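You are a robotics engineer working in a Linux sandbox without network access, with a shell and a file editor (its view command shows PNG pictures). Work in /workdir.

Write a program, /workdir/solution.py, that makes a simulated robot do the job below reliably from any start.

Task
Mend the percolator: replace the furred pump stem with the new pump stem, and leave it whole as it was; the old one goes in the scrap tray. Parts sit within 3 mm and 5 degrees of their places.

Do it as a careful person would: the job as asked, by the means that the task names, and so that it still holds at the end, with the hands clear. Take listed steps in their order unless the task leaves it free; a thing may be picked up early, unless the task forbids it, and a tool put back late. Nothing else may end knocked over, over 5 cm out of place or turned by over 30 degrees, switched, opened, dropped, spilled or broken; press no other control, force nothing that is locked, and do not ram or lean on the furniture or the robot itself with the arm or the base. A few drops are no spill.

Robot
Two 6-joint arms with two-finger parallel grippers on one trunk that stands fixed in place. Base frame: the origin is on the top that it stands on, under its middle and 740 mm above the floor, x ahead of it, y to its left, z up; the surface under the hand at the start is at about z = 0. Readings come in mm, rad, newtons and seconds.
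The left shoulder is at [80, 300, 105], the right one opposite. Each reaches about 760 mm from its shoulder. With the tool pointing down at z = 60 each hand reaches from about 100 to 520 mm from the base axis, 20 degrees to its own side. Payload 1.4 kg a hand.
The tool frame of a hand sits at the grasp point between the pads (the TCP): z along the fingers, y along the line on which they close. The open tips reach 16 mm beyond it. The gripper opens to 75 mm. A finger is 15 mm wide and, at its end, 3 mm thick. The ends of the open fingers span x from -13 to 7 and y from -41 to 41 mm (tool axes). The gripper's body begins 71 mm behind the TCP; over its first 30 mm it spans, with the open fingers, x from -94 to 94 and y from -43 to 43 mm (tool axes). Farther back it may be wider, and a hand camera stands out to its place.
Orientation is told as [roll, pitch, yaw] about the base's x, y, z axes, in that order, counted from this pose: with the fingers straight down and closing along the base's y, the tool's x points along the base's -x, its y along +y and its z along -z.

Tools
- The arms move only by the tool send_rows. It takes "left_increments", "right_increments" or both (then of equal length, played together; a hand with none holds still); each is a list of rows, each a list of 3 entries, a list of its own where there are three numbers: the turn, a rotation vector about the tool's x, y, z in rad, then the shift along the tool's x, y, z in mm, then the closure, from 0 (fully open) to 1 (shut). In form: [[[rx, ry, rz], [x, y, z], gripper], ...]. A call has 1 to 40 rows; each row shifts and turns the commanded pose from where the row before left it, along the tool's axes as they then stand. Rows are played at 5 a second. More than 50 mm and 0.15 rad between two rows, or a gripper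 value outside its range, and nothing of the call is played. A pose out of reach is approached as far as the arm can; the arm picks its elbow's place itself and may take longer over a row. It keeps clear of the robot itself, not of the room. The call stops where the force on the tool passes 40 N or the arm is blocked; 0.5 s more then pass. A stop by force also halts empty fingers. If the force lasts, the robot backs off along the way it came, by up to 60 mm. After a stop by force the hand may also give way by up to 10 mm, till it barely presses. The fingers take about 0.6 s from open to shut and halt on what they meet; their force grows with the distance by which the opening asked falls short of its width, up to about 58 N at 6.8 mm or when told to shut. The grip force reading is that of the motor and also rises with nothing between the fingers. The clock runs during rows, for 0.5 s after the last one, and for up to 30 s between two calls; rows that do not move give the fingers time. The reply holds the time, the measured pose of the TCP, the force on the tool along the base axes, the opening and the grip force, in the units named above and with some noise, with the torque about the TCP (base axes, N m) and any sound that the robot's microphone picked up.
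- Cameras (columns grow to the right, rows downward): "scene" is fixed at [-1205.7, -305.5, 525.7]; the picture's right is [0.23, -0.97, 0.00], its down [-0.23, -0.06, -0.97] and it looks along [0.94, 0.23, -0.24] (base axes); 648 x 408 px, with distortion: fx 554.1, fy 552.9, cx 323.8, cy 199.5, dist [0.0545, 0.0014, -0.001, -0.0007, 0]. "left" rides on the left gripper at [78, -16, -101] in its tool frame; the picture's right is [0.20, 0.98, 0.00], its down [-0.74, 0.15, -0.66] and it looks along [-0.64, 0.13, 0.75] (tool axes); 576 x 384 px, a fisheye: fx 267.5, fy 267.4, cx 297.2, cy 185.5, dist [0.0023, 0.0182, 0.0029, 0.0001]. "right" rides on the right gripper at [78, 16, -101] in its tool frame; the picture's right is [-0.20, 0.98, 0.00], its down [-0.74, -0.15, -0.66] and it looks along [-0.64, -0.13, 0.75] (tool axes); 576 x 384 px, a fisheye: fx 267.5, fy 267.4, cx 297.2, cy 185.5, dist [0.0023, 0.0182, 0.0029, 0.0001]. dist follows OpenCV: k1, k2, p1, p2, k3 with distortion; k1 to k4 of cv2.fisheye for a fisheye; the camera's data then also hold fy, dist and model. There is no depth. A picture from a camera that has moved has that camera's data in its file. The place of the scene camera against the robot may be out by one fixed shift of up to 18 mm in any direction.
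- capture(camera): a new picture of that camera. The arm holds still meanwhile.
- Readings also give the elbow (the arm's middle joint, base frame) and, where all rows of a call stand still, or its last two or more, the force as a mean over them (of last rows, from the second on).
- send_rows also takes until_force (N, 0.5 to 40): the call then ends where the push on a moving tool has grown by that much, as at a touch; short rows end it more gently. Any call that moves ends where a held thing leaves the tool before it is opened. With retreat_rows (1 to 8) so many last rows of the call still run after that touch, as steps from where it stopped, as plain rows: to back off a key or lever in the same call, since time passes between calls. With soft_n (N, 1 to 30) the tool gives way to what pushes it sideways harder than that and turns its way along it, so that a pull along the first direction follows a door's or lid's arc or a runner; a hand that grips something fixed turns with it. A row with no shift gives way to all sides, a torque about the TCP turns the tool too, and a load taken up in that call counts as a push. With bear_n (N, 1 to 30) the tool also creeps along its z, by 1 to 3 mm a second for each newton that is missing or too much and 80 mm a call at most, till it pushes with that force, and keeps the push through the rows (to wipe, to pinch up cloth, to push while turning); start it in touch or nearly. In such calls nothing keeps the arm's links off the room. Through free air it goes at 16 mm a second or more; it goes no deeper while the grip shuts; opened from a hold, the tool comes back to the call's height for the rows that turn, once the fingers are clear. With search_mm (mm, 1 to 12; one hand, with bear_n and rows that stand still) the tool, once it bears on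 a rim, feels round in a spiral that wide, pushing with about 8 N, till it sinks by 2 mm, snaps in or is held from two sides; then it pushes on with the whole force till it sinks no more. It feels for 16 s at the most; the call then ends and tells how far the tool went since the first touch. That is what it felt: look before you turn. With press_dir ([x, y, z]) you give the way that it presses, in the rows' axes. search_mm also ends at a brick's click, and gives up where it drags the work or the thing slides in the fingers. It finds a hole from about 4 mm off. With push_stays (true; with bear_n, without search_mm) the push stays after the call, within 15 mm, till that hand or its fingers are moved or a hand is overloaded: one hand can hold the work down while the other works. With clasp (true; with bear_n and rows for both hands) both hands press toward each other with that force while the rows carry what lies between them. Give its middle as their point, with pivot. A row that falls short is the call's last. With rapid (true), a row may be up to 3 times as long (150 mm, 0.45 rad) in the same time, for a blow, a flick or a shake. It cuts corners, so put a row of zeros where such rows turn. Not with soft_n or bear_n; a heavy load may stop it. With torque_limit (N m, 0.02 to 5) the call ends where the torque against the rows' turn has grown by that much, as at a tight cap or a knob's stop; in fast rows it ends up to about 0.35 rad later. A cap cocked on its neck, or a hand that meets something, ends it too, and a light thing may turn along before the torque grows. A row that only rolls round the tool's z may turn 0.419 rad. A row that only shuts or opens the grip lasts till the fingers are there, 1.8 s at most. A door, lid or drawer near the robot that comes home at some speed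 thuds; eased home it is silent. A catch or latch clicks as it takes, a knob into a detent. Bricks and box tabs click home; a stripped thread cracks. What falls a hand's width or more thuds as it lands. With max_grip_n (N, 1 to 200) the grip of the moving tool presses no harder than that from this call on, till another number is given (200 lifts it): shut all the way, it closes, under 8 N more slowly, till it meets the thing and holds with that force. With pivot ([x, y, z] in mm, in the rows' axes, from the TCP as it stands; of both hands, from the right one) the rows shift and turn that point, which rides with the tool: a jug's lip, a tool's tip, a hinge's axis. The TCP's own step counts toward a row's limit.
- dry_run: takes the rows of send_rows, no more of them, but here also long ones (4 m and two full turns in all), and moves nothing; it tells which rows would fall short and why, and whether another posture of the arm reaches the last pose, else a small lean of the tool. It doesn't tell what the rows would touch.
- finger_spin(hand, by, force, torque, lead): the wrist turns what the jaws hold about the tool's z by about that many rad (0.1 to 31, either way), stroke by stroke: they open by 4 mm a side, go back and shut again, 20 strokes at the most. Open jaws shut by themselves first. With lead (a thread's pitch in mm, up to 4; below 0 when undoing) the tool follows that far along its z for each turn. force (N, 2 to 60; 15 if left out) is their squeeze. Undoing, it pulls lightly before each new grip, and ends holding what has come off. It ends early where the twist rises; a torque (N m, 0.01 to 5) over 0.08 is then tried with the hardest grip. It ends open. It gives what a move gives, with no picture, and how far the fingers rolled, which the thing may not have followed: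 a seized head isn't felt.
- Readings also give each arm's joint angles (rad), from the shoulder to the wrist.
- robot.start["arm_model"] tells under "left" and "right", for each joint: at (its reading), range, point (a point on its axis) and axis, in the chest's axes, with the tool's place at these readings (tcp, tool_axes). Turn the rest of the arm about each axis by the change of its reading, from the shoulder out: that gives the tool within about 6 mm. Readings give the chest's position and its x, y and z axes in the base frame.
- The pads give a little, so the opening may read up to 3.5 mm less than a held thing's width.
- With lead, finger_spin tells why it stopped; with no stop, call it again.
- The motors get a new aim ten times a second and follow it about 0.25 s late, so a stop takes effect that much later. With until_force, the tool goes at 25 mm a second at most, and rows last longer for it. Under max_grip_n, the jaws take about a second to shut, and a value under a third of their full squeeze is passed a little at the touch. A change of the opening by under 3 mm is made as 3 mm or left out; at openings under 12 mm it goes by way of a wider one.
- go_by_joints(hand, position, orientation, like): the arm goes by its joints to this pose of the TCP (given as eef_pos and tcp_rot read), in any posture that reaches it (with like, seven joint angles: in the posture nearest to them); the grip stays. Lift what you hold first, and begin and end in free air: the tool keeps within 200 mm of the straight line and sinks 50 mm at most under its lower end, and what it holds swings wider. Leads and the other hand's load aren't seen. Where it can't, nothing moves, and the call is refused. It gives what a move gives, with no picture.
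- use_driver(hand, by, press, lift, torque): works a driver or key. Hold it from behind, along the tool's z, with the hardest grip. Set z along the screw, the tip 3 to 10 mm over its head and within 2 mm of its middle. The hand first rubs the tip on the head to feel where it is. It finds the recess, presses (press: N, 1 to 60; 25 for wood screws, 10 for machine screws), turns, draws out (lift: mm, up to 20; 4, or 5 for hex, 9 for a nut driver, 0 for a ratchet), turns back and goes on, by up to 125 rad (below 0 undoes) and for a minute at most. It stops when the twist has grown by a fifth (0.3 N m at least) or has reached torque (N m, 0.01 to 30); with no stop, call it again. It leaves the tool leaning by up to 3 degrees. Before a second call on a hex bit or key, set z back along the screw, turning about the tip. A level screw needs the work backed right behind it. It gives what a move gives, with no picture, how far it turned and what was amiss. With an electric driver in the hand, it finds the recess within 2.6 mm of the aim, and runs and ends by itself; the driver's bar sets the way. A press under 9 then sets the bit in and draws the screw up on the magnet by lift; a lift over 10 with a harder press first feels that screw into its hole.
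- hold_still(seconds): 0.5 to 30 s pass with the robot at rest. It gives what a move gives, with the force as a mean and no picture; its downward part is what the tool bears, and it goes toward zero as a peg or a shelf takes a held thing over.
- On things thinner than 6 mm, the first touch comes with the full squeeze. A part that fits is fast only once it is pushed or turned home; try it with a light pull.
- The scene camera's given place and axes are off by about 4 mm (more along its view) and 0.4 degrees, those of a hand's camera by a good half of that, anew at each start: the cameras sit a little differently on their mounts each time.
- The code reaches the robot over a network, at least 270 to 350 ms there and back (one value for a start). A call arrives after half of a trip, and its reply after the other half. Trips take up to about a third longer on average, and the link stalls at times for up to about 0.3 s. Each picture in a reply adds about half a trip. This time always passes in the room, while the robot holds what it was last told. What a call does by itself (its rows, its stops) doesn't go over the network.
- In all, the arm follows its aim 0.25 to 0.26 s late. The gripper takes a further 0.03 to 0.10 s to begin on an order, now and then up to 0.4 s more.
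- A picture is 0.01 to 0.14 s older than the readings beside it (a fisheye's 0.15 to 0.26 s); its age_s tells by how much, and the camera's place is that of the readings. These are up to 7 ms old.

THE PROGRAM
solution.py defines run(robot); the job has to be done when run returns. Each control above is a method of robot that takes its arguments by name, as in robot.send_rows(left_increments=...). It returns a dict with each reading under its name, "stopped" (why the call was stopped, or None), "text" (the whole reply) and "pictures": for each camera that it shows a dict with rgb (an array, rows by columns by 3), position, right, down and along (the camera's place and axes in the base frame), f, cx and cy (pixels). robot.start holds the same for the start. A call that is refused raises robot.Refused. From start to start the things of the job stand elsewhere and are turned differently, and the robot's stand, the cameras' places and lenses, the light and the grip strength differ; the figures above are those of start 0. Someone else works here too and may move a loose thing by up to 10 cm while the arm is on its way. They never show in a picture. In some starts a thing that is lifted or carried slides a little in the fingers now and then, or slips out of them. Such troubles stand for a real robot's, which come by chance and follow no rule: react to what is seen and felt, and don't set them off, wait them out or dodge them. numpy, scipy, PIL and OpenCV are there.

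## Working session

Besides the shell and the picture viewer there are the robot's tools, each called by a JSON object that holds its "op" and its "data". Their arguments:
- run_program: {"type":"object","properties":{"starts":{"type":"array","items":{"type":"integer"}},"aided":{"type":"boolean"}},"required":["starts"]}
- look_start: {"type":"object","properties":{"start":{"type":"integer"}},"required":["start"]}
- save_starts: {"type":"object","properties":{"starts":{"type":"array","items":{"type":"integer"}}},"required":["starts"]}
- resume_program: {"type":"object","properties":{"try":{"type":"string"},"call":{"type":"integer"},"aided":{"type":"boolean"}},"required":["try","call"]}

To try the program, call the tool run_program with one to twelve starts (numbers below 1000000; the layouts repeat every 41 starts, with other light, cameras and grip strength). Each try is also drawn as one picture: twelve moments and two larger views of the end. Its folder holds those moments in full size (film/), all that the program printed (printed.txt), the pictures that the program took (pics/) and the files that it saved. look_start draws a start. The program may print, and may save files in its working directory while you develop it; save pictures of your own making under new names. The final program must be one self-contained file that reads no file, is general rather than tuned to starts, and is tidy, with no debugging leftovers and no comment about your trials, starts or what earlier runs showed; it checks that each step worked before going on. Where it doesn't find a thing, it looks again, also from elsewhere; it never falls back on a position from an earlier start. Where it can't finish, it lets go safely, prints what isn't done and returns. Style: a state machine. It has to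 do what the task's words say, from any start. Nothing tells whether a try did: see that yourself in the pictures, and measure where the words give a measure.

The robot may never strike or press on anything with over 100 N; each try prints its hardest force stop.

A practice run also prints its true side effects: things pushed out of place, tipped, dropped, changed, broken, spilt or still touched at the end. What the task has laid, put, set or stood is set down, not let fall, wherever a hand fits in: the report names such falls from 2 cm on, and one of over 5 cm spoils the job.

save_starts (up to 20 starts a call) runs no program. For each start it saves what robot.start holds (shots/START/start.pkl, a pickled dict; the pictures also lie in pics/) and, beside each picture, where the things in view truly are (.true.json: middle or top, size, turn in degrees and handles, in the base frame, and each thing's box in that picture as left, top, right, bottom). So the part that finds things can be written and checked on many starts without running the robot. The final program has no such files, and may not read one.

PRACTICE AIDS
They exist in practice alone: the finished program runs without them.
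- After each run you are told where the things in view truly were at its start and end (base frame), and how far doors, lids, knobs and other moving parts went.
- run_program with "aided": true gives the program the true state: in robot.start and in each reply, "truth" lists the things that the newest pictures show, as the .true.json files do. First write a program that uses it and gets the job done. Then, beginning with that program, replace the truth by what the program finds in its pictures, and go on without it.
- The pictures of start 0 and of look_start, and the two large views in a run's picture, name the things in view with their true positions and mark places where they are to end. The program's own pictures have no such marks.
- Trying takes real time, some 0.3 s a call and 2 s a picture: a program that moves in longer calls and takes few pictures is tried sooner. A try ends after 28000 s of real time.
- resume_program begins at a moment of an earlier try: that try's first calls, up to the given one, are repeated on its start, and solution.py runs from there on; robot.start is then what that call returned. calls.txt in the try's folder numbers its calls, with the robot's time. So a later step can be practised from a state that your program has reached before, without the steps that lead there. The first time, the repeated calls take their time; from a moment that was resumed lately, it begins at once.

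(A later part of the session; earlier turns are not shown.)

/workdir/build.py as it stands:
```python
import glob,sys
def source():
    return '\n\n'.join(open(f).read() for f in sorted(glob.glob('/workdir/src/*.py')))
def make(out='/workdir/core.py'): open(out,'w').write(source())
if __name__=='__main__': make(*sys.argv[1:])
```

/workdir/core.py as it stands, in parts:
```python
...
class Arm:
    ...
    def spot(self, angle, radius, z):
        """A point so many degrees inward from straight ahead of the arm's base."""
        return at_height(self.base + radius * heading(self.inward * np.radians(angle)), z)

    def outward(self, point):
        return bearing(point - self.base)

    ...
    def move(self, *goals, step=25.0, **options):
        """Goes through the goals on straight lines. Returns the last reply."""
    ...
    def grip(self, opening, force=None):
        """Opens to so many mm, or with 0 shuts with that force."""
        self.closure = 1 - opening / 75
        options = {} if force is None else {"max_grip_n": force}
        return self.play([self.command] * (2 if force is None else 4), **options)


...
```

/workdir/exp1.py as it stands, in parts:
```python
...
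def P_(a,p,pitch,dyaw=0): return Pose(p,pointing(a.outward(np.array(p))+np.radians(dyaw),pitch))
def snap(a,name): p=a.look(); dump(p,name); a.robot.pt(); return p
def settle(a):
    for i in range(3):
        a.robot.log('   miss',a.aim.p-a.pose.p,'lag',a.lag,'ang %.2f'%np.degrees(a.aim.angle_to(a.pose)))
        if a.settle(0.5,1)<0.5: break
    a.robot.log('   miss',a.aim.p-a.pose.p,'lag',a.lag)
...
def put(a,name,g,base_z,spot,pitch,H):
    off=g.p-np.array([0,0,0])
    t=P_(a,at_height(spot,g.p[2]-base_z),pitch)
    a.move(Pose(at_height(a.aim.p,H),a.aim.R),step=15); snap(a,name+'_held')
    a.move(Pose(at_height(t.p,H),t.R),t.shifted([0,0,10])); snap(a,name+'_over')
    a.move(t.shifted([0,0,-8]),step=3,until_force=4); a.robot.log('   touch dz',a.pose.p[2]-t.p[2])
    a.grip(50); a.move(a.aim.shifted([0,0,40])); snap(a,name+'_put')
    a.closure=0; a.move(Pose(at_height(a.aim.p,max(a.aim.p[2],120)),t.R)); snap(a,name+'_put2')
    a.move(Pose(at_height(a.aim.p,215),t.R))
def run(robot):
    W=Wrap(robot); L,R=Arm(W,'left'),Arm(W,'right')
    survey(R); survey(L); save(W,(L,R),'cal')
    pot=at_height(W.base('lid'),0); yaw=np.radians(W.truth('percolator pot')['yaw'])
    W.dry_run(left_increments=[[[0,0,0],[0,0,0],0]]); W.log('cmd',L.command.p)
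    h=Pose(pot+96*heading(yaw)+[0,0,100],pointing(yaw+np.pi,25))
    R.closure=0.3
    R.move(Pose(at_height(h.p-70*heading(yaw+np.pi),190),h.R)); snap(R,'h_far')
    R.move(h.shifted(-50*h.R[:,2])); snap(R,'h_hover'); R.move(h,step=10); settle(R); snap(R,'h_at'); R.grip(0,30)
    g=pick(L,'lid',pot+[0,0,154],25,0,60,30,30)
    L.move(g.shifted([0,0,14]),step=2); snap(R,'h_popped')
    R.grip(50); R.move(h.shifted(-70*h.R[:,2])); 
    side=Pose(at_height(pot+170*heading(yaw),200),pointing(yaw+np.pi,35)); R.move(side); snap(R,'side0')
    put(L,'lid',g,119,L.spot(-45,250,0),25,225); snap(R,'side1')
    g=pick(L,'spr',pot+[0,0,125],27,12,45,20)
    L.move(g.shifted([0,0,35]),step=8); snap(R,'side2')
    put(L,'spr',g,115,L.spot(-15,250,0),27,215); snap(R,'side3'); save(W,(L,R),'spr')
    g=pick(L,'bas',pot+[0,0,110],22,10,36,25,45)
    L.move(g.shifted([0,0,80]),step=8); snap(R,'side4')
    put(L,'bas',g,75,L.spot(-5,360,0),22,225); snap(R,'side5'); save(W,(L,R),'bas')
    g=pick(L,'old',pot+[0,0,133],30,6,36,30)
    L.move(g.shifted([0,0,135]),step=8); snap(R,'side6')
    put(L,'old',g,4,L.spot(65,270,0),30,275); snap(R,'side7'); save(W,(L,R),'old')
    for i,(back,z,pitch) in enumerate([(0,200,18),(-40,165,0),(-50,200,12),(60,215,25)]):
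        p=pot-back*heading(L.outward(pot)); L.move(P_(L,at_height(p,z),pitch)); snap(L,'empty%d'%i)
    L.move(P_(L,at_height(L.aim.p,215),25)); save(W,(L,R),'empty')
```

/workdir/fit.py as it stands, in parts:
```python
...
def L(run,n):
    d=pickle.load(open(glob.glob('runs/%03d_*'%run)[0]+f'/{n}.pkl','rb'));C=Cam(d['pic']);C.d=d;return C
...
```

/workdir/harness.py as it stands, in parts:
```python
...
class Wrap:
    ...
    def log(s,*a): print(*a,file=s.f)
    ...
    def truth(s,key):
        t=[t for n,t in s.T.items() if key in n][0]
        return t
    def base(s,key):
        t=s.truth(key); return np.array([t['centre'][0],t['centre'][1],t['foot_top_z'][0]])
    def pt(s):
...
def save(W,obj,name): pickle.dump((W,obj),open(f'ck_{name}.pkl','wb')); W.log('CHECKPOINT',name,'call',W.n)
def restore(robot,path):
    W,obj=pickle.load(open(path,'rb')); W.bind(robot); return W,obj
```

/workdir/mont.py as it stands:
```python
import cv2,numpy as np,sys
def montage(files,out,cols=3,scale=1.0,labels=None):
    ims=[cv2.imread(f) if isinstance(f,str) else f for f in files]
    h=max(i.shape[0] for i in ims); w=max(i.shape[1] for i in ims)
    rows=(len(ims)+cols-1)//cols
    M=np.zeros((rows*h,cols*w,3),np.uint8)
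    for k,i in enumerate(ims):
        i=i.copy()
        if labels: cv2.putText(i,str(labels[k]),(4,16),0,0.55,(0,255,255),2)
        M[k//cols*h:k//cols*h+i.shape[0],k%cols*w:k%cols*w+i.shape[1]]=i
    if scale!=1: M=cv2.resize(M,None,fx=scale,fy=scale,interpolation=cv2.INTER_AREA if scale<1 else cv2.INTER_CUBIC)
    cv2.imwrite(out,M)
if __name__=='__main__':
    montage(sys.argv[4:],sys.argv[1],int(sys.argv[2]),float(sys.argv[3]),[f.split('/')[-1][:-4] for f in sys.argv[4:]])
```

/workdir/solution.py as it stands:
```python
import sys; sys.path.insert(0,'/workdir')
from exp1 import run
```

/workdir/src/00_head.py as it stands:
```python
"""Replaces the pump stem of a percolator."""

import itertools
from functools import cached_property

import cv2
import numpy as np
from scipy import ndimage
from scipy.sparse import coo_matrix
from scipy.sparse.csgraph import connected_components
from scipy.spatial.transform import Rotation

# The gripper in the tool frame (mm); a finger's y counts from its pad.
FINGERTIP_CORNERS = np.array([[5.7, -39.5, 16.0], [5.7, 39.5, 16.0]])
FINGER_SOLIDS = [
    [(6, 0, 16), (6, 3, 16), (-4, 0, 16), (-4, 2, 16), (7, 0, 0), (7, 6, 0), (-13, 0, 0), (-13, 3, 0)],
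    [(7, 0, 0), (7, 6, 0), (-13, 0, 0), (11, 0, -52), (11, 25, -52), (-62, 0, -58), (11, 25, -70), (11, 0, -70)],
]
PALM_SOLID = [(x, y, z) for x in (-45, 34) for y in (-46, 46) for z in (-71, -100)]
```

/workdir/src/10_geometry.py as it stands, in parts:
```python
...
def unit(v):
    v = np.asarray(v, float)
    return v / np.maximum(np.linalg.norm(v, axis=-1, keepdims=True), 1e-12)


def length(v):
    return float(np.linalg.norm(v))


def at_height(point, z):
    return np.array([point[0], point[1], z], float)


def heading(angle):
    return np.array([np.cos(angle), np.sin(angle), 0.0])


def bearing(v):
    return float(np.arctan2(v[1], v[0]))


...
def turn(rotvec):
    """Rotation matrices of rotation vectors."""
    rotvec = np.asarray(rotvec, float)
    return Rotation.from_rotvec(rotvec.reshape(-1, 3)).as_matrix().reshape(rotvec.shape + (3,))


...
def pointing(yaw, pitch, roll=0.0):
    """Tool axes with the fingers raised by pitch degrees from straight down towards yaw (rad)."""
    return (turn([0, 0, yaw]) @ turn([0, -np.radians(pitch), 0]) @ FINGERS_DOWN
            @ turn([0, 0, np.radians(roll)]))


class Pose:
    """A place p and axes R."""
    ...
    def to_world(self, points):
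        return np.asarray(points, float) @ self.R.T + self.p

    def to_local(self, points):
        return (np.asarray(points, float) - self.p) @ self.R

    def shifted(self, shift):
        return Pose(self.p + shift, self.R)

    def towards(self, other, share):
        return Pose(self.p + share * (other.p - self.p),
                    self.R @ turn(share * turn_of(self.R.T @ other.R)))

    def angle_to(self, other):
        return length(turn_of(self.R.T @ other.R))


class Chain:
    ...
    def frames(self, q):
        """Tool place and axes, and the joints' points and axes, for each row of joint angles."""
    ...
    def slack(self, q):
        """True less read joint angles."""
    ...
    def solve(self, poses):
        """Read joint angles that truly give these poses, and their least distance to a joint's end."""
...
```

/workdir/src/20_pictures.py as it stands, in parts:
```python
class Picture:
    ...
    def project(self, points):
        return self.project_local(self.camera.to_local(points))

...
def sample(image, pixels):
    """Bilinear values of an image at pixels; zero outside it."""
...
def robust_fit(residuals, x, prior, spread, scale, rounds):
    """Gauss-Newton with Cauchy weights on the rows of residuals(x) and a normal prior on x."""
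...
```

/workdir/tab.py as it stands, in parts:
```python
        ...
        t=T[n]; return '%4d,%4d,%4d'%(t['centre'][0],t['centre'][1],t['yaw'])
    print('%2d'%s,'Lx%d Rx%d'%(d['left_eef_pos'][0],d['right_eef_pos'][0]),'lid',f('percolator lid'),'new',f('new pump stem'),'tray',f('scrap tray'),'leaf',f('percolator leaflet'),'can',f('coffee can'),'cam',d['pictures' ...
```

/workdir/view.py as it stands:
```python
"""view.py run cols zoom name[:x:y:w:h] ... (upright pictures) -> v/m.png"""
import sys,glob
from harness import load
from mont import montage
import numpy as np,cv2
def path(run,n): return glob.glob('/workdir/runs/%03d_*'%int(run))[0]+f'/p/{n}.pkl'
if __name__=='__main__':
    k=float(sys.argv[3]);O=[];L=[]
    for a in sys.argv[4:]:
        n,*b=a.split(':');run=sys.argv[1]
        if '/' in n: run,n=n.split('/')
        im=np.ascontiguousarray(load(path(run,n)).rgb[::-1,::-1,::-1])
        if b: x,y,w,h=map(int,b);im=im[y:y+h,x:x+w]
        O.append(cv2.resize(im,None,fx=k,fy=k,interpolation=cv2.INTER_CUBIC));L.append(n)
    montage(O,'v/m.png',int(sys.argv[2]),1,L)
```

View /workdir/v/m.png

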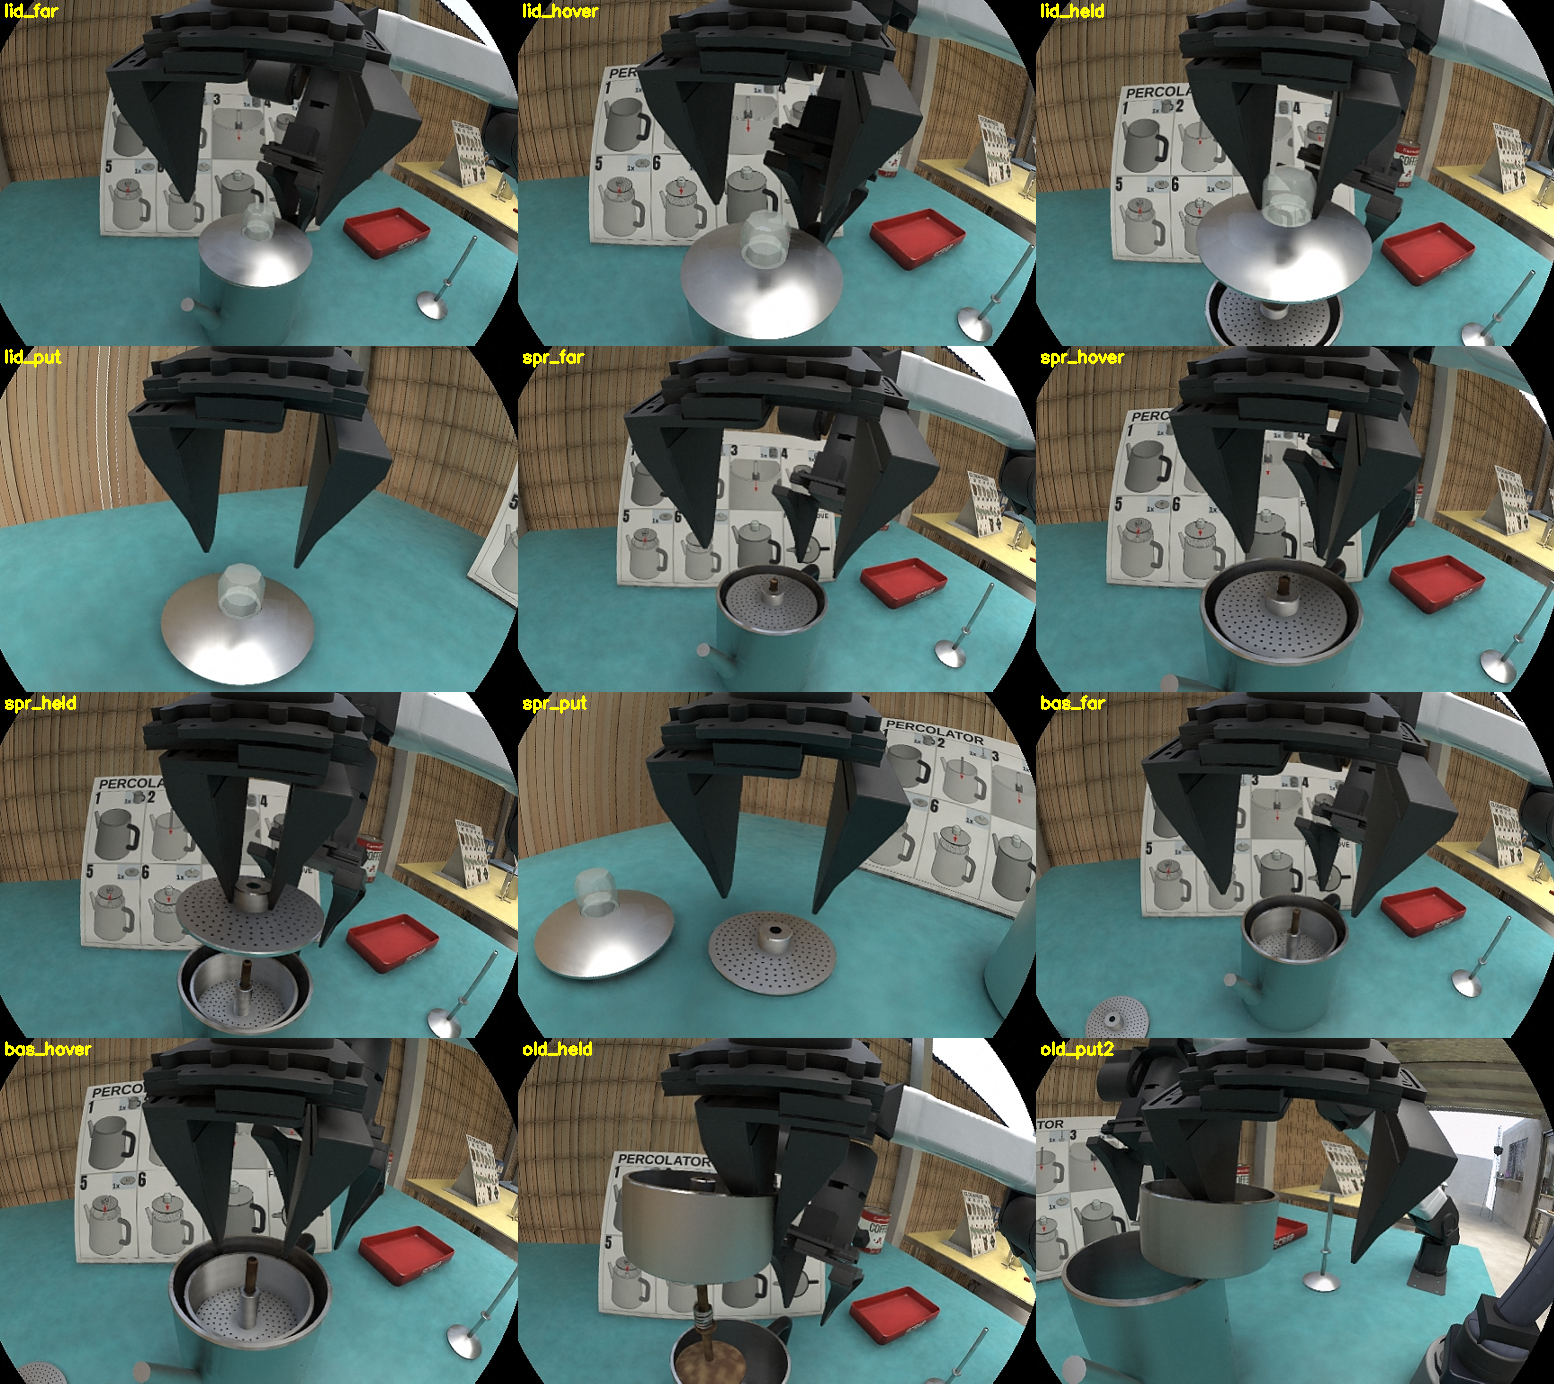

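```bash
cd /workdir
python - <<'E'
s=open('/workdir/src/00_head.py').read()
s=s.replace("from scipy.spatial.transform","from scipy.spatial import cKDTree\nfrom scipy.spatial.transform")
s=s.replace('''UP = np''','''# Balls (x, y, z, radius) that cover a finger, and the rest of the hand.
FINGER_BALLS = np.array([(1, 2, 11, 5), (-3, 3, 0, 9), (-8, 5, -15, 13), (-2, 10, -33, 13), (-24, 6, -33, 13),
                         (-1, 12, -55, 15), (-28, 10, -55, 15), (-54, 6, -58, 15), (-80, 4, -67, 13)], float)
HAND_BALLS = np.array([(x, y, -88, 22) for x in (-26, 16) for y in (-28, 28)]
                      + [(0, 0, z, 34) for z in (-118, -150, -186)] + [(55, 0, -120, 16), (86, 0, -110, 28)], float)
UP = np''')
open('/workdir/src/00_head.py','w').write(s)
E
cat > src/40_room.py <<'E'
class Trouble(Exception):
    """A step didn't come off."""


def surface_points(profile, spacing=6.0):
    """Points on the surface that a line of (radius, height) corners sweeps round the z axis."""
    points = []
    for a, b in zip(profile, profile[1:]):
        for r, z in np.linspace(a, b, int(np.hypot(b[0] - a[0], b[1] - a[1]) / spacing) + 2):
            angles = np.linspace(0, 2 * np.pi, int(2 * np.pi * r / spacing) + 1, endpoint=False)
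            points.append(np.stack([r * np.cos(angles), r * np.sin(angles), np.full(len(angles), z)], axis=1))
    return np.concatenate(points)


def arm_balls(arm, q, width):
    """Middles (for each row of joint angles) and radii of balls that cover an arm, the fingers first."""
    p, R, joints, _ = arm.chain.frames(q)
    fingers = [FINGER_BALLS * [1, side, 1, 1] + [0, side * width / 2, 0, 0] for side in (-1, 1)]
    hand = np.concatenate(fingers + [HAND_BALLS])
    shares = np.linspace(0, 1, 7)[:, None]
    links = [joints[:, j, None] + shares * (joints[:, j + 1] - joints[:, j])[:, None] for j in (1, 2)]
    middles = np.concatenate([p[:, None] + hand[:, :3] @ R.transpose(0, 2, 1), joints[:, 4:5], *links], axis=1)
    return middles + arm.chain.shift, np.concatenate([hand[:, 3], np.full(15, 38.0)])


class Space:
    """Tells how freely an arm, and what it holds, passes between the things round it."""

    WIDE = 25.0  # mm of clearance that need no bettering

    def __init__(self, arm, other, points, width=None, held=None, near=None):
        """points are obstacles; near are those that the fingers and the held thing may touch."""
        self.arm, self.held = arm, held
        self.width = arm.width if width is None else width
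        self.far_tree = cKDTree(points)
        self.near_tree = None if near is None else cKDTree(near)
        middles, self.other_radii = arm_balls(other, other.q + other.chain.slack(other.q), other.width)
        self.other_middles = middles[0]

    def margins(self, poses):
        """The clearance in mm and the room of the joints in rad at each pose."""
        chain = self.arm.chain
        q, room = chain.solve(poses)
        middles, radii = arm_balls(self.arm, q + chain.slack(q), self.width)
        body = np.arange(len(radii)) >= 2 * len(FINGER_BALLS)
        clear = self.gaps(self.far_tree, middles, radii)
        clear = np.minimum(clear, (middles[:, body, 2] - radii[body]).min(axis=1))
        if self.near_tree is not None:
            clear = np.minimum(clear, self.gaps(self.near_tree, middles[:, body], radii[body]))
        else:
            clear = np.minimum(clear, (middles[..., 2] - radii).min(axis=1))
        camera = 2 * len(FINGER_BALLS) + len(HAND_BALLS) - 1
        own = np.linalg.norm(middles[:, camera, None] - middles[:, -14:], axis=2).min(axis=1) - radii[camera] - 38
        clear = np.minimum(clear, own + 10)
        if self.held is not None:
            points = np.array([pose.to_world(self.held) for pose in poses])
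            clear = np.minimum(clear, self.gaps(self.far_tree, points, np.zeros(len(self.held))))
            if self.near_tree is None:
                clear = np.minimum(clear, points[..., 2].min(axis=1))
            middles = np.concatenate([middles, points[:, ::4]], axis=1)
            radii = np.concatenate([radii, np.full(len(self.held[::4]), 5.0)])
        apart = np.linalg.norm(middles[:, :, None] - self.other_middles, axis=3) - radii[:, None] - self.other_radii
        return np.minimum(clear, apart.min(axis=(1, 2)) - 10), room

    @staticmethod
    def gaps(tree, middles, radii):
        return (np.minimum(tree.query(middles, distance_upper_bound=80)[0], 80) - radii).min(axis=1)

    def ease(self, choices):
        """For each list of poses, the least clearance, lessened where a joint is near its end."""
        clear, room = self.margins([pose for poses in choices for pose in poses])
        ease = np.minimum(np.minimum(clear, self.WIDE), np.where(room > 0.03, room * 150, -50))
        return np.array([part.min() for part in np.split(ease, np.cumsum([len(c) for c in choices])[:-1])])

    def arc(self, a, b):
        """Poses from a to b, swinging round the arm's base."""
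        base = self.arm.base
        angles = [self.arm.outward(a.p), self.arm.outward(b.p)]
        ends = [Pose(turn([0, 0, -angle]) @ (end.p - base), turn([0, 0, -angle]) @ end.R)
                for angle, end in zip(angles, (a, b))]
        way = length(ends[1].p - ends[0].p) + abs(angles[1] - angles[0]) * max(ends[0].p[0], ends[1].p[0])
        count = int(max(1, np.ceil(way / 22), np.ceil(a.angle_to(b) / 0.1)))
        return [Pose(base, turn([0, 0, angles[0] + share * (angles[1] - angles[0])])) * ends[0].towards(ends[1], share)
                for share in np.arange(1, count) / count] + [b]

    def detours(self, start, goal):
        """Corners of ways from start to goal."""
        yield [goal]
        lowest = max(start.p[2], goal.p[2])
        for z in [lowest] + [z for z in range(80, 380, 30) if z > lowest + 10]:
            tops = [Pose(at_height(end.p, z), end.R) for end in (start, goal)]
            yield [*tops, goal]
            yield [Pose(at_height(start.p, z), goal.R if self.held is None else start.R), goal]
            for radius in (190, 250, 320, 400):
                moved = []
                for top in tops:
                    angle = self.arm.outward(top.p)
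                    swing = bearing(-top.R[:, 0] * [1, 1, 0] + top.R[:, 2] * [1, 1, 0])
                    axes = pointing(angle, max(20, z / 8)) if self.held is None else turn([0, 0, angle - swing]) @ top.R
                    moved.append(Pose(at_height(self.arm.base + radius * heading(angle), z), axes))
                yield [*moved, goal]
                yield [tops[0], *moved, tops[1], goal]
                yield [tops[0].towards(start, 0.6), *moved, tops[1].towards(goal, 0.6), goal]

    def route(self, start, goal):
        """Poses along the shortest way that is clear, or else along the clearest."""
        def way_length(corners):
            return sum(length(b.p - a.p) + 40 * a.angle_to(b) for a, b in zip([start] + corners, corners))

        at_ends = np.minimum(self.margins([start, goal])[0], self.WIDE) - 2
        best, best_lack = None, np.inf
        for corners in sorted(self.detours(start, goal), key=way_length):
            poses = [pose for a, b in zip([start] + corners, corners) for pose in self.arc(a, b)]
            clear, room = self.margins(poses)
            places = np.array([pose.p for pose in poses])
            from_ends = np.linalg.norm(places[:, None] - [start.p, goal.p], axis=2)
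            wanted = np.minimum((at_ends + 0.15 * from_ends).min(axis=1), self.WIDE - 3)
            lack = np.max(wanted - clear)
            if room.min() > 0.02 and np.all(clear > np.minimum(wanted, 6)) and lack < best_lack:
                best, best_lack = poses, lack
                if lack <= 0:
                    break
        if best is None:
            raise Trouble(f"the {self.arm.side} arm has no clear way")
        return best
E
cat > src/25_shapes.py <<'E'
class Shape:
    """A turned part: its outline of (radius, height) corners, and which of its edges show in pictures."""

    def __init__(self, outline, rings, sides=()):
        self.outline = np.array(outline, float)
        self.rings, self.sides = np.array(rings, float), np.array(sides, float).reshape(-1, 4)
        self.radius, self.height = self.outline.max(axis=0)

    def edges(self, eye):
        """Points and directions of the edges, as seen from eye (all in the part's frame)."""
        points, directions = [], []
        for r, z in self.rings:
            angles = np.linspace(0, 2 * np.pi, int(14 + 1.3 * r), endpoint=False) + bearing(eye)
            points.append(np.stack([r * np.cos(angles), r * np.sin(angles), np.full(len(angles), z)], axis=1))
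            directions.append(np.stack([-np.sin(angles), np.cos(angles), 0 * angles], axis=1))
        for r0, z0, r1, z1 in self.sides:
            r, z = np.linspace((r0, z0), (r1, z1), int(min(z1 - z0, 70) / 3) + 2).T
            slope = (r1 - r0) / (z1 - z0)
            cosine = (r0 + slope * (eye[2] - z0)) / max(np.hypot(eye[0], eye[1]), 1e-6)
            for side in (-1, 1) if abs(cosine) < 1 else ():
                out = heading(bearing(eye) + side * np.arccos(cosine))
                points.append(r[:, None] * out + z[:, None] * UP)
                directions.append(np.tile(unit(slope * out + UP), (len(r), 1)))
        return np.concatenate(points), np.concatenate(directions)

    def hides(self, points, eye):
        """Which of the points this shape hides from the eye (all in the part's frame)."""
        sight = eye - points
        (r0, z0), (r1, z1) = self.outline[:-1].T, self.outline[1:].T
        r0, r1, z1 = r0 - 0.15, r1 - 0.15, np.where(np.abs(z1 - z0) < 0.01, z0 - 0.01, z1)
        slope = (r1 - r0) / (z1 - z0)
        r, rise = r0 + slope * (points[:, 2:] - z0), slope * sight[:, 2:]
        a = np.sum(sight[:, :2] ** 2, axis=1, keepdims=True) - rise ** 2
        b = np.sum(sight[:, :2] * points[:, :2], axis=1, keepdims=True) - rise * r
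        c = np.sum(points[:, :2] ** 2, axis=1, keepdims=True) - r ** 2
        square = b * b - a * c
        share = (np.array([-1, 1])[:, None, None] * np.sqrt(np.abs(square)) - b) / a
        along = (points[:, 2:] + share * sight[:, 2:] - z0) / (z1 - z0)
        hit = (square > 0) & (along >= 0) & (along <= 1) & (share < 1)
        return np.any(hit & (share * np.linalg.norm(sight, axis=1, keepdims=True) > 1.5), axis=(0, 2))


def upright(place):
    return Pose(place, np.eye(3))


def visible_edges(shape, pose, picture, screens):
    """Edge points and directions in the part's frame that no (shape, pose) of screens hides."""
    points, directions = shape.edges(pose.to_local(picture.camera.p))
    world = pose.to_world(points)
    shown = sample(picture.usable, picture.project(world)) > 0.99
    for screen, place in [(shape, pose), *screens]:
        shown[shown] = ~screen.hides(place.to_local(world[shown]), place.to_local(picture.camera.p))
    return points[shown], directions[shown]


def in_picture(picture, points, directions):
    """Pixels of edge points, and the unit normals of the edges there."""
    pixels = picture.project(points)
    along = unit(picture.project(points + 0.5 * directions) - pixels)
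    return pixels, along[..., ::-1] * [-1, 1]


def edge_strength(picture, pixels, normals):
    """How much more the colour changes across these edges than along them, and whether they are in view."""
    xx, xy, yy, usable = np.moveaxis(sample(picture.slopes, pixels), -1, 0)
    nx, ny = normals[..., 0], normals[..., 1]
    across = np.maximum(nx * nx * xx + 2 * nx * ny * xy + ny * ny * yy, 0)
    return np.maximum(np.sqrt(across) - np.sqrt(np.maximum(xx + yy - across, 0)), 0), usable > 0.99


def likeness(shape, poses, pictures, screens=(), thin=1):
    """How well the pictures show the shape at each of these poses, which lie close together."""
    places, axes = np.array([t.p for t in poses]), np.array([t.R for t in poses])
    total, count = np.zeros((2, len(poses)))
    for picture in pictures:
        points, directions = visible_edges(shape, poses[len(poses) // 2], picture, screens)
        if len(points):
            strength, usable = edge_strength(picture, *in_picture(
                picture, places[:, None] + points[::thin] @ axes.transpose(0, 2, 1),
                directions[::thin] @ axes.transpose(0, 2, 1)))
            total += np.sum(usable * strength / (strength + 4), axis=1)
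            count += usable.sum(axis=1)
    return total / (count + 10)


def match_edges(shape, pose, picture, screens, reach):
    """Edge points in the part's frame, with the pixels and normals of the picture's edges nearest to them."""
    points, directions = visible_edges(shape, pose, picture, screens)
    pixels, normals = in_picture(picture, pose.to_world(points), directions @ pose.R.T)
    offsets = np.arange(-reach - 0.5, reach + 0.6, 0.5)
    if not len(points):
        return points, pixels, normals, np.zeros(0)
    strength, usable = edge_strength(picture, pixels[:, None] + offsets[:, None] * normals[:, None], normals[:, None])
    inner = strength[:, 1:-1]
    peaks = (inner >= strength[:, :-2]) & (inner > strength[:, 2:]) & usable[:, :-2] & usable[:, 2:]
    worth = peaks * inner / (inner + 4) * np.exp(-0.5 * (offsets[1:-1] / reach) ** 2)
    rows, best = np.arange(len(points)), worth.argmax(axis=1)
    before, peak, after = (strength[rows, best + i] for i in range(3))
    offset = offsets[best + 1] + 0.25 * (after - before) / np.maximum(2 * peak - before - after, 1e-6)
    weight = np.where(worth[rows, best] > 0, peak / (peak + 4), 0) * (peak > 1.2)
    return points, pixels + np.where(weight > 0, offset, 0)[:, None] * normals, normals, weight


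def fit_shape(shape, guess, pictures, screens=(), spread=(5, 5, 3, 0.002, 0.002), reaches=(3, 2, 1.5, 1.5)):
    """The pose near guess at which the shape's edges fit the pictures, and the share of them that do.

    spread tells how far the place (mm) and the lean (rad) may well be from the guess.
    """
    def pose_of(x):
        return Pose(guess.p + x[:3], turn([x[3], x[4], 0]) @ guess.R)

    def residuals(x):
        pose = pose_of(x)
        return np.concatenate([np.sum((picture.project(pose.to_world(points)) - pixels) * normals, axis=1) * weight
                               for picture, (points, pixels, normals, weight) in zip(pictures, matches)])[:, None]

    x = np.zeros(5)
    for reach in reaches:
        matches = [match_edges(shape, pose_of(x), picture, screens, reach) for picture in pictures]
        x = robust_fit(residuals, x, 0, spread, 0.25 * reach, 3)
    weights = np.concatenate([match[3] for match in matches])
    fitting = (weights > 0) & (np.abs(residuals(x)[:, 0]) < weights)
    return pose_of(x), float(fitting.sum() / (len(weights) + 5))
E
python build.py
cat > exp2.py <<'E'
from exp1 import *
POT=[(58,0),(54,125),(49,125)]
def cloud(W,skip=()):
    P=[surface_points([(52,0),(52,100),(25,110),(25,300)])]
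    for n,t in W.T.items():
        if 'centre' not in t or any(k in n for k in skip+('leaflet','perc scrap')): continue
        c=np.array([*t['centre'][:2],t['foot_top_z'][0]]); r=t['size'][1]/2; h=t['size'][2]
        if 'percolator pot' in n:
            d=heading(np.radians(t['yaw'])); c=c-6*d; P.append(surface_points(POT)+c)
            P.append(surface_points([(8,40),(8,118)])+c+98*d); P+= [surface_points([(8,102),(8,118)])+c+k*d for k in(60,70,80,90,-60,-70,-80,-90)]
        elif 'stem' in n: P.append(surface_points([(30,0),(7,14),(7,70),(4,71),(4,137)])+c)
        elif 'lid' in n: P.append(surface_points([(54,0),(54,8),(15,24),(15,47),(0,47)])+c)
        else: P.append(surface_points([(r,0),(r,h),(0,h)])+c)
    return np.concatenate(P)
def go(a,o,goal,held=None,skip=(),width=None):
    poses=Space(a,o,cloud(a.robot,skip),width=width,held=held).route(a.aim,goal); a.move(*poses)
    if length(a.pose.p-goal.p)>12: raise Trouble('not arrived')
def settle(a,n=4):
    M=[]
    for i in range(n):
        miss=a.aim.p-a.pose.p; M.append(miss)
        if length(miss)<0.5 or length(miss)>8: break
        a.lag=a.lag+miss*(0.9 if i==0 else 0.6); a.move(a.aim)
    a.robot.log('   miss',*M,a.aim.p-a.pose.p,'lag',a.lag,'ang %.2f'%np.degrees(a.aim.angle_to(a.pose)))
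def pick(a,o,name,point,pitch,along,opening,force,up=35):
    g=P_(a,point,pitch); g=g.shifted(-along*g.R[:,2]); out=heading(a.outward(point))
    go(a,o,Pose(at_height(g.p-40*out,g.p[2]+up+40),g.R)); snap(a,name+'_far')
    a.closure=1-opening/75
    a.move(g.shifted([0,0,up])); settle(a); snap(a,name+'_hover')
    a.move(g,step=8); settle(a,2); snap(a,name+'_at'); a.grip(0,force); snap(a,name+'_grip')
    return g
def put(a,o,name,g,base_z,spot,pitch,H,r,skip):
    t=P_(a,at_height(spot,g.p[2]-base_z),pitch)
    held=g.to_local(surface_points([(0,0),(r,0),(r,15)],12)+at_height(g.p,base_z))
    a.move(Pose(at_height(a.aim.p,H),a.aim.R),step=10); snap(a,name+'_held'); snap(o,name+'_side')
    go(a,o,t.shifted([0,0,12]),held,skip); snap(a,name+'_over')
    a.move(t.shifted([0,0,-8]),step=3,until_force=4); a.robot.log('   touch dz',a.pose.p[2]-t.p[2])
    a.grip(45); a.move(a.aim.shifted([0,0,40])); snap(a,name+'_put')
    a.closure=0; out=heading(a.outward(spot))
    a.move(Pose(a.aim.p+[0,0,40]-30*out,t.R)); snap(a,name+'_put2')
    a.move(Pose(a.aim.p+40*out,P_(a,spot,8 if a.aim.p[2]<170 else 25,25).R)); snap(a,name+'_put3')
def run(robot):
    W,(L,R)=restore(robot,'/workdir/runs/012_start6/ck_cal.pkl')
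    pot=at_height(W.base('lid'),0); yaw=np.radians(W.truth('percolator pot')['yaw'])
    S=Space(R,L,cloud(W,('percolator','spreader','furred')),width=45,near=cloud(W))
    C=[(sw,pi) for sw in range(-75,76,15) for pi in (40,50,60)]
    H=[Pose(pot+98*heading(yaw)+[0,0,85],pointing(yaw+np.pi+np.radians(sw),pi)) for sw,pi in C]
    e=S.ease([[h,h.shifted(-50*h.R[:,2])] for h in H])-[abs(c[0])*.1 for c in C]; h=H[e.argmax()]; W.log('handle',C[e.argmax()],e.max())
    R.closure=0.4
    go(R,L,h.shifted(-60*h.R[:,2])); snap(R,'h_hover'); R.move(h,step=10); settle(R); snap(R,'h_at'); R.grip(0,30); snap(R,'h_grip')
    g=pick(L,R,'lid',pot+[0,0,154],25,0,60,30,30)
    L.move(g.shifted([0,0,16]),step=2); snap(R,'h_popped')
    R.grip(45); R.move(h.shifted(-60*h.R[:,2])); R.closure=0
    d=heading(R.outward(pot)); go(R,L,Pose(at_height(pot-150*d,190),pointing(R.outward(pot),35))); snap(R,'side0')
    put(L,R,'lid',g,119,L.spot(-45,250,0),25,225,54,('lid',))
    g=pick(L,R,'spr',pot+[0,0,125],27,12,45,20)
    put(L,R,'spr',g,115,L.spot(-15,250,0),27,190,44,('spreader',)); save(W,(L,R),'spr')
    g=pick(L,R,'bas',pot+[0,0,108],22,10,36,25,45)
    put(L,R,'bas',g,75,L.spot(-5,370,0),22,205,44,('basket',)); save(W,(L,R),'bas')
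    g=pick(L,R,'old',pot+[0,0,130],33,4,36,30)
    put(L,R,'old',g,4,L.spot(70,280,0),33,275,30,('furred','spring')); save(W,(L,R),'old')
    for i,(back,z,pitch) in enumerate([(0,200,18),(-40,165,5),(-50,200,15),(60,215,25)]):
        p=pot-back*heading(L.outward(pot)); go(L,R,P_(L,at_height(p,z),pitch)); snap(L,'empty%d'%i)
    save(W,(L,R),'empty')
E
sed -i 's/exp1/exp2/' solution.py
```

```text
(no output)
```

{"op": "resume_program", "data": {"try": "runs/012_start6", "call": 44, "aided": true}}

```text
start 6: the program crashed; ended at 71 s after 0 calls; force stops 0; side effects: none; picture: runs/013_start6/film.png
truly, at the start (base frame, mm): percolator pot middle [321.0, 145.0, 63.0], turned -55.0 degrees; new pump stem middle [216.0, -125.0, 69.0], turned 72.0 degrees; percolator lid middle [318.0, 150.0, 143.0], turned -55.0 degrees; perc scrap top [400.0, -200.0, 4.0], turned -90.0 degrees; scrap tray middle [400.0, -200.0, 14.0], turned -90.0 degrees; percolator leaflet middle [588.0, 142.0, 133.0], turned -98.0 degrees; coffee can middle [720.0, -400.0, 70.0], turned -100.0 degrees
truly, at the end (base frame, mm): percolator pot middle [321.0, 145.0, 63.0], turned -55.0 degrees; new pump stem middle [216.0, -125.0, 69.0], turned 72.0 degrees; percolator lid middle [318.0, 150.0, 143.0], turned -55.0 degrees; perc scrap top [400.0, -200.0, 4.0], turned -90.0 degrees; scrap tray middle [400.0, -200.0, 14.0], turned -90.0 degrees; percolator leaflet middle [588.0, 142.0, 133.0], turned -98.0 degrees
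Traceback (most recent call last):
  File "/workdir/exp2.py", line 45, in run
    S=Space(R,L,cloud(W,('percolator','spreader','furred')),width=45,near=cloud(W))
  File "/workdir/core.py", line 648, in __init__
    middles, self.other_radii = arm_balls(other, other.q + other.chain.slack(other.q), other.width)
                                ~~~~~~~~~^^^^^^^^^^^^^^^^^^^^^^^^^^^^^^^^^^^^^^^^^^^^^^^^^^^^^^^^^^
  File "/workdir/core.py", line 629, in arm_balls
    fingers = [FINGER_BALLS * [1, side, 1, 1] + [0, side * width / 2, 0, 0] for side in (-1, 1)]
               ^^^^^^^^^^^^
NameError: name 'FINGER_BALLS' is not defined. Did you mean: 'FINGER_SOLIDS'?
```

```bash
cd /workdir && ls src; wc -l src/* core.py; head -32 src/00_head.py; grep -n "^class \|^def " core.py | head -50
```

```text
00_head.py
10_geometry.py
20_pictures.py
25_shapes.py
30_arm.py
40_room.py
   20 src/00_head.py
  157 src/10_geometry.py
  192 src/20_pictures.py
  124 src/25_shapes.py
  108 src/30_arm.py
  125 src/40_room.py
  736 core.py
 1462 total
"""Replaces the pump stem of a percolator."""

import itertools
from functools import cached_property

import cv2
import numpy as np
from scipy import ndimage
from scipy.sparse import coo_matrix
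from scipy.sparse.csgraph import connected_components
from scipy.spatial import cKDTree
from scipy.spatial.transform import Rotation

# The gripper in the tool frame (mm); a finger's y counts from its pad.
FINGERTIP_CORNERS = np.array([[5.7, -39.5, 16.0], [5.7, 39.5, 16.0]])
FINGER_SOLIDS = [
    [(6, 0, 16), (6, 3, 16), (-4, 0, 16), (-4, 2, 16), (7, 0, 0), (7, 6, 0), (-13, 0, 0), (-13, 3, 0)],
    [(7, 0, 0), (7, 6, 0), (-13, 0, 0), (11, 0, -52), (11, 25, -52), (-62, 0, -58), (11, 25, -70), (11, 0, -70)],
]
PALM_SOLID = [(x, y, z) for x in (-45, 34) for y in (-46, 46) for z in (-71, -100)]
27:def unit(v):
32:def length(v):
36:def at_height(point, z):
40:def heading(angle):
44:def bearing(v):
48:def wrap(angle):
52:def turn(rotvec):
58:def turn_of(matrix):
62:def turn_between(a, b):
68:def lean_of(axis):
73:def orthonormal(matrix):
78:def pointing(yaw, pitch, roll=0.0):
84:class Pose:
113:class Chain:
182:class Picture:
257:def sample(image, pixels):
266:def robust_fit(residuals, x, prior, spread, scale, rounds):
280:def find_fingertips(pictures):
296:def track_features(pictures):
328:def triangulate(origins, rays, track):
335:def calibrate(chain, read_mount, pictures):
376:class Shape:
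418:def upright(place):
422:def visible_edges(shape, pose, picture, screens):
432:def in_picture(picture, points, directions):
439:def edge_strength(picture, pixels, normals):
447:def likeness(shape, poses, pictures, screens=(), thin=1):
462:def match_edges(shape, pose, picture, screens, reach):
480:def fit_shape(shape, guess, pictures, screens=(), spread=(5, 5, 3, 0.002, 0.002), reaches=(3, 2, 1.5, 1.5)):
502:class Arm:
603:def in_steps(poses, step, angle=0.1):
612:class Trouble(Exception):
616:def surface_points(profile, spacing=6.0):
626:def arm_balls(arm, q, width):
637:class Space:
```

```bash
cd /workdir && python - <<'E'
g=open('src/10_geometry.py').read()
i=g.index('def unit'); top=g[:i]; open('src/10_geometry.py','w').write(g[i:])
s=open('src/00_head.py').read()
s+='''# Balls (x, y, z, radius) that cover a finger, and the rest of the hand.
FINGER_BALLS = np.array([(1, 2, 11, 5), (-3, 3, 0, 9), (-8, 5, -15, 13), (-2, 10, -33, 13), (-24, 6, -33, 13),
                         (-1, 12, -55, 15), (-28, 10, -55, 15), (-54, 6, -58, 15), (-80, 4, -67, 13)], float)
HAND_BALLS = np.array([(x, y, -88, 22) for x in (-26, 16) for y in (-28, 28)]
                      + [(0, 0, z, 34) for z in (-118, -150, -186)] + [(55, 0, -120, 16), (86, 0, -110, 28)], float)

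'''+top.strip()+'\n'
open('src/00_head.py','w').write(s)
E
python build.py; python - <<'E'
import sys; sys.path.insert(0,'/workdir')
import os; os.chdir('/tmp')
from exp2 import *
class Fake:
    start={};Refused=Exception
    def send_rows(s,**k): raise SystemExit('ok so far')
import time;t=time.time()
try: run(Fake())
except SystemExit as e: print(e,time.time()-t)
print(open('log.txt').read()[-300:])
E
```

```text
ok so far 0.08002996444702148
handle (-15, 40) 23.5
```

{"op": "resume_program", "data": {"try": "runs/012_start6", "call": 44, "aided": true}}

```text
start 6: the program crashed; ended at 236 s after 111 calls; force stops 0; side effects: perc old stem is still touched; picture: runs/014_start6/film.png
truly, at the start (base frame, mm): percolator pot middle [321.0, 145.0, 63.0], turned -55.0 degrees; new pump stem middle [216.0, -125.0, 69.0], turned 72.0 degrees; percolator lid middle [318.0, 150.0, 143.0], turned -55.0 degrees; perc scrap top [400.0, -200.0, 4.0], turned -90.0 degrees; scrap tray middle [400.0, -200.0, 14.0], turned -90.0 degrees; percolator leaflet middle [588.0, 142.0, 133.0], turned -98.0 degrees; coffee can middle [720.0, -400.0, 70.0], turned -100.0 degrees
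truly, at the end (base frame, mm): percolator pot middle [329.0, 148.0, 63.0], turned -62.0 degrees; new pump stem middle [216.0, -125.0, 69.0], turned 72.0 degrees; basket spring middle [214.0, 103.0, 206.0], turned -84.0 degrees; grounds basket middle [439.0, 334.0, 20.0], turned -20.0 degrees; spreader plate middle [314.0, 369.0, 8.0], turned -10.0 degrees; percolator lid middle [237.0, 479.0, 24.0], turned 11.0 degrees; furred pump stem middle [215.0, 103.0, 212.0], turned -83.0 degrees; perc scrap top [400.0, -200.0, 4.0], turned -90.0 degrees; scrap tray middle [400.0, -200.0, 14.0], turned -90.0 degrees; percolator leaflet middle [588.0, 142.0, 133.0], turned -98.0 degrees
Traceback (most recent call last):
  File "/workdir/exp2.py", line 61, in run
    put(L,R,'old',g,4,L.spot(70,280,0),33,275,30,('furred','spring')); save(W,(L,R),'old')
    ~~~^^^^^^^^^^^^^^^^^^^^^^^^^^^^^^^^^^^^^^^^^^^^^^^^^^^^^^^^^^^^^^
  File "/workdir/exp2.py", line 36, in put
    go(a,o,t.shifted([0,0,12]),held,skip); snap(a,name+'_over')
    ~~^^^^^^^^^^^^^^^^^^^^^^^^^^^^^^^^^^^
  File "/workdir/exp2.py", line 17, in go
    if length(a.pose.p-goal.p)>12: raise Trouble('not arrived')
                                   ^^^^^^^^^^^^^^^^^^^^^^^^^^^^
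core.Trouble: not arrived
```

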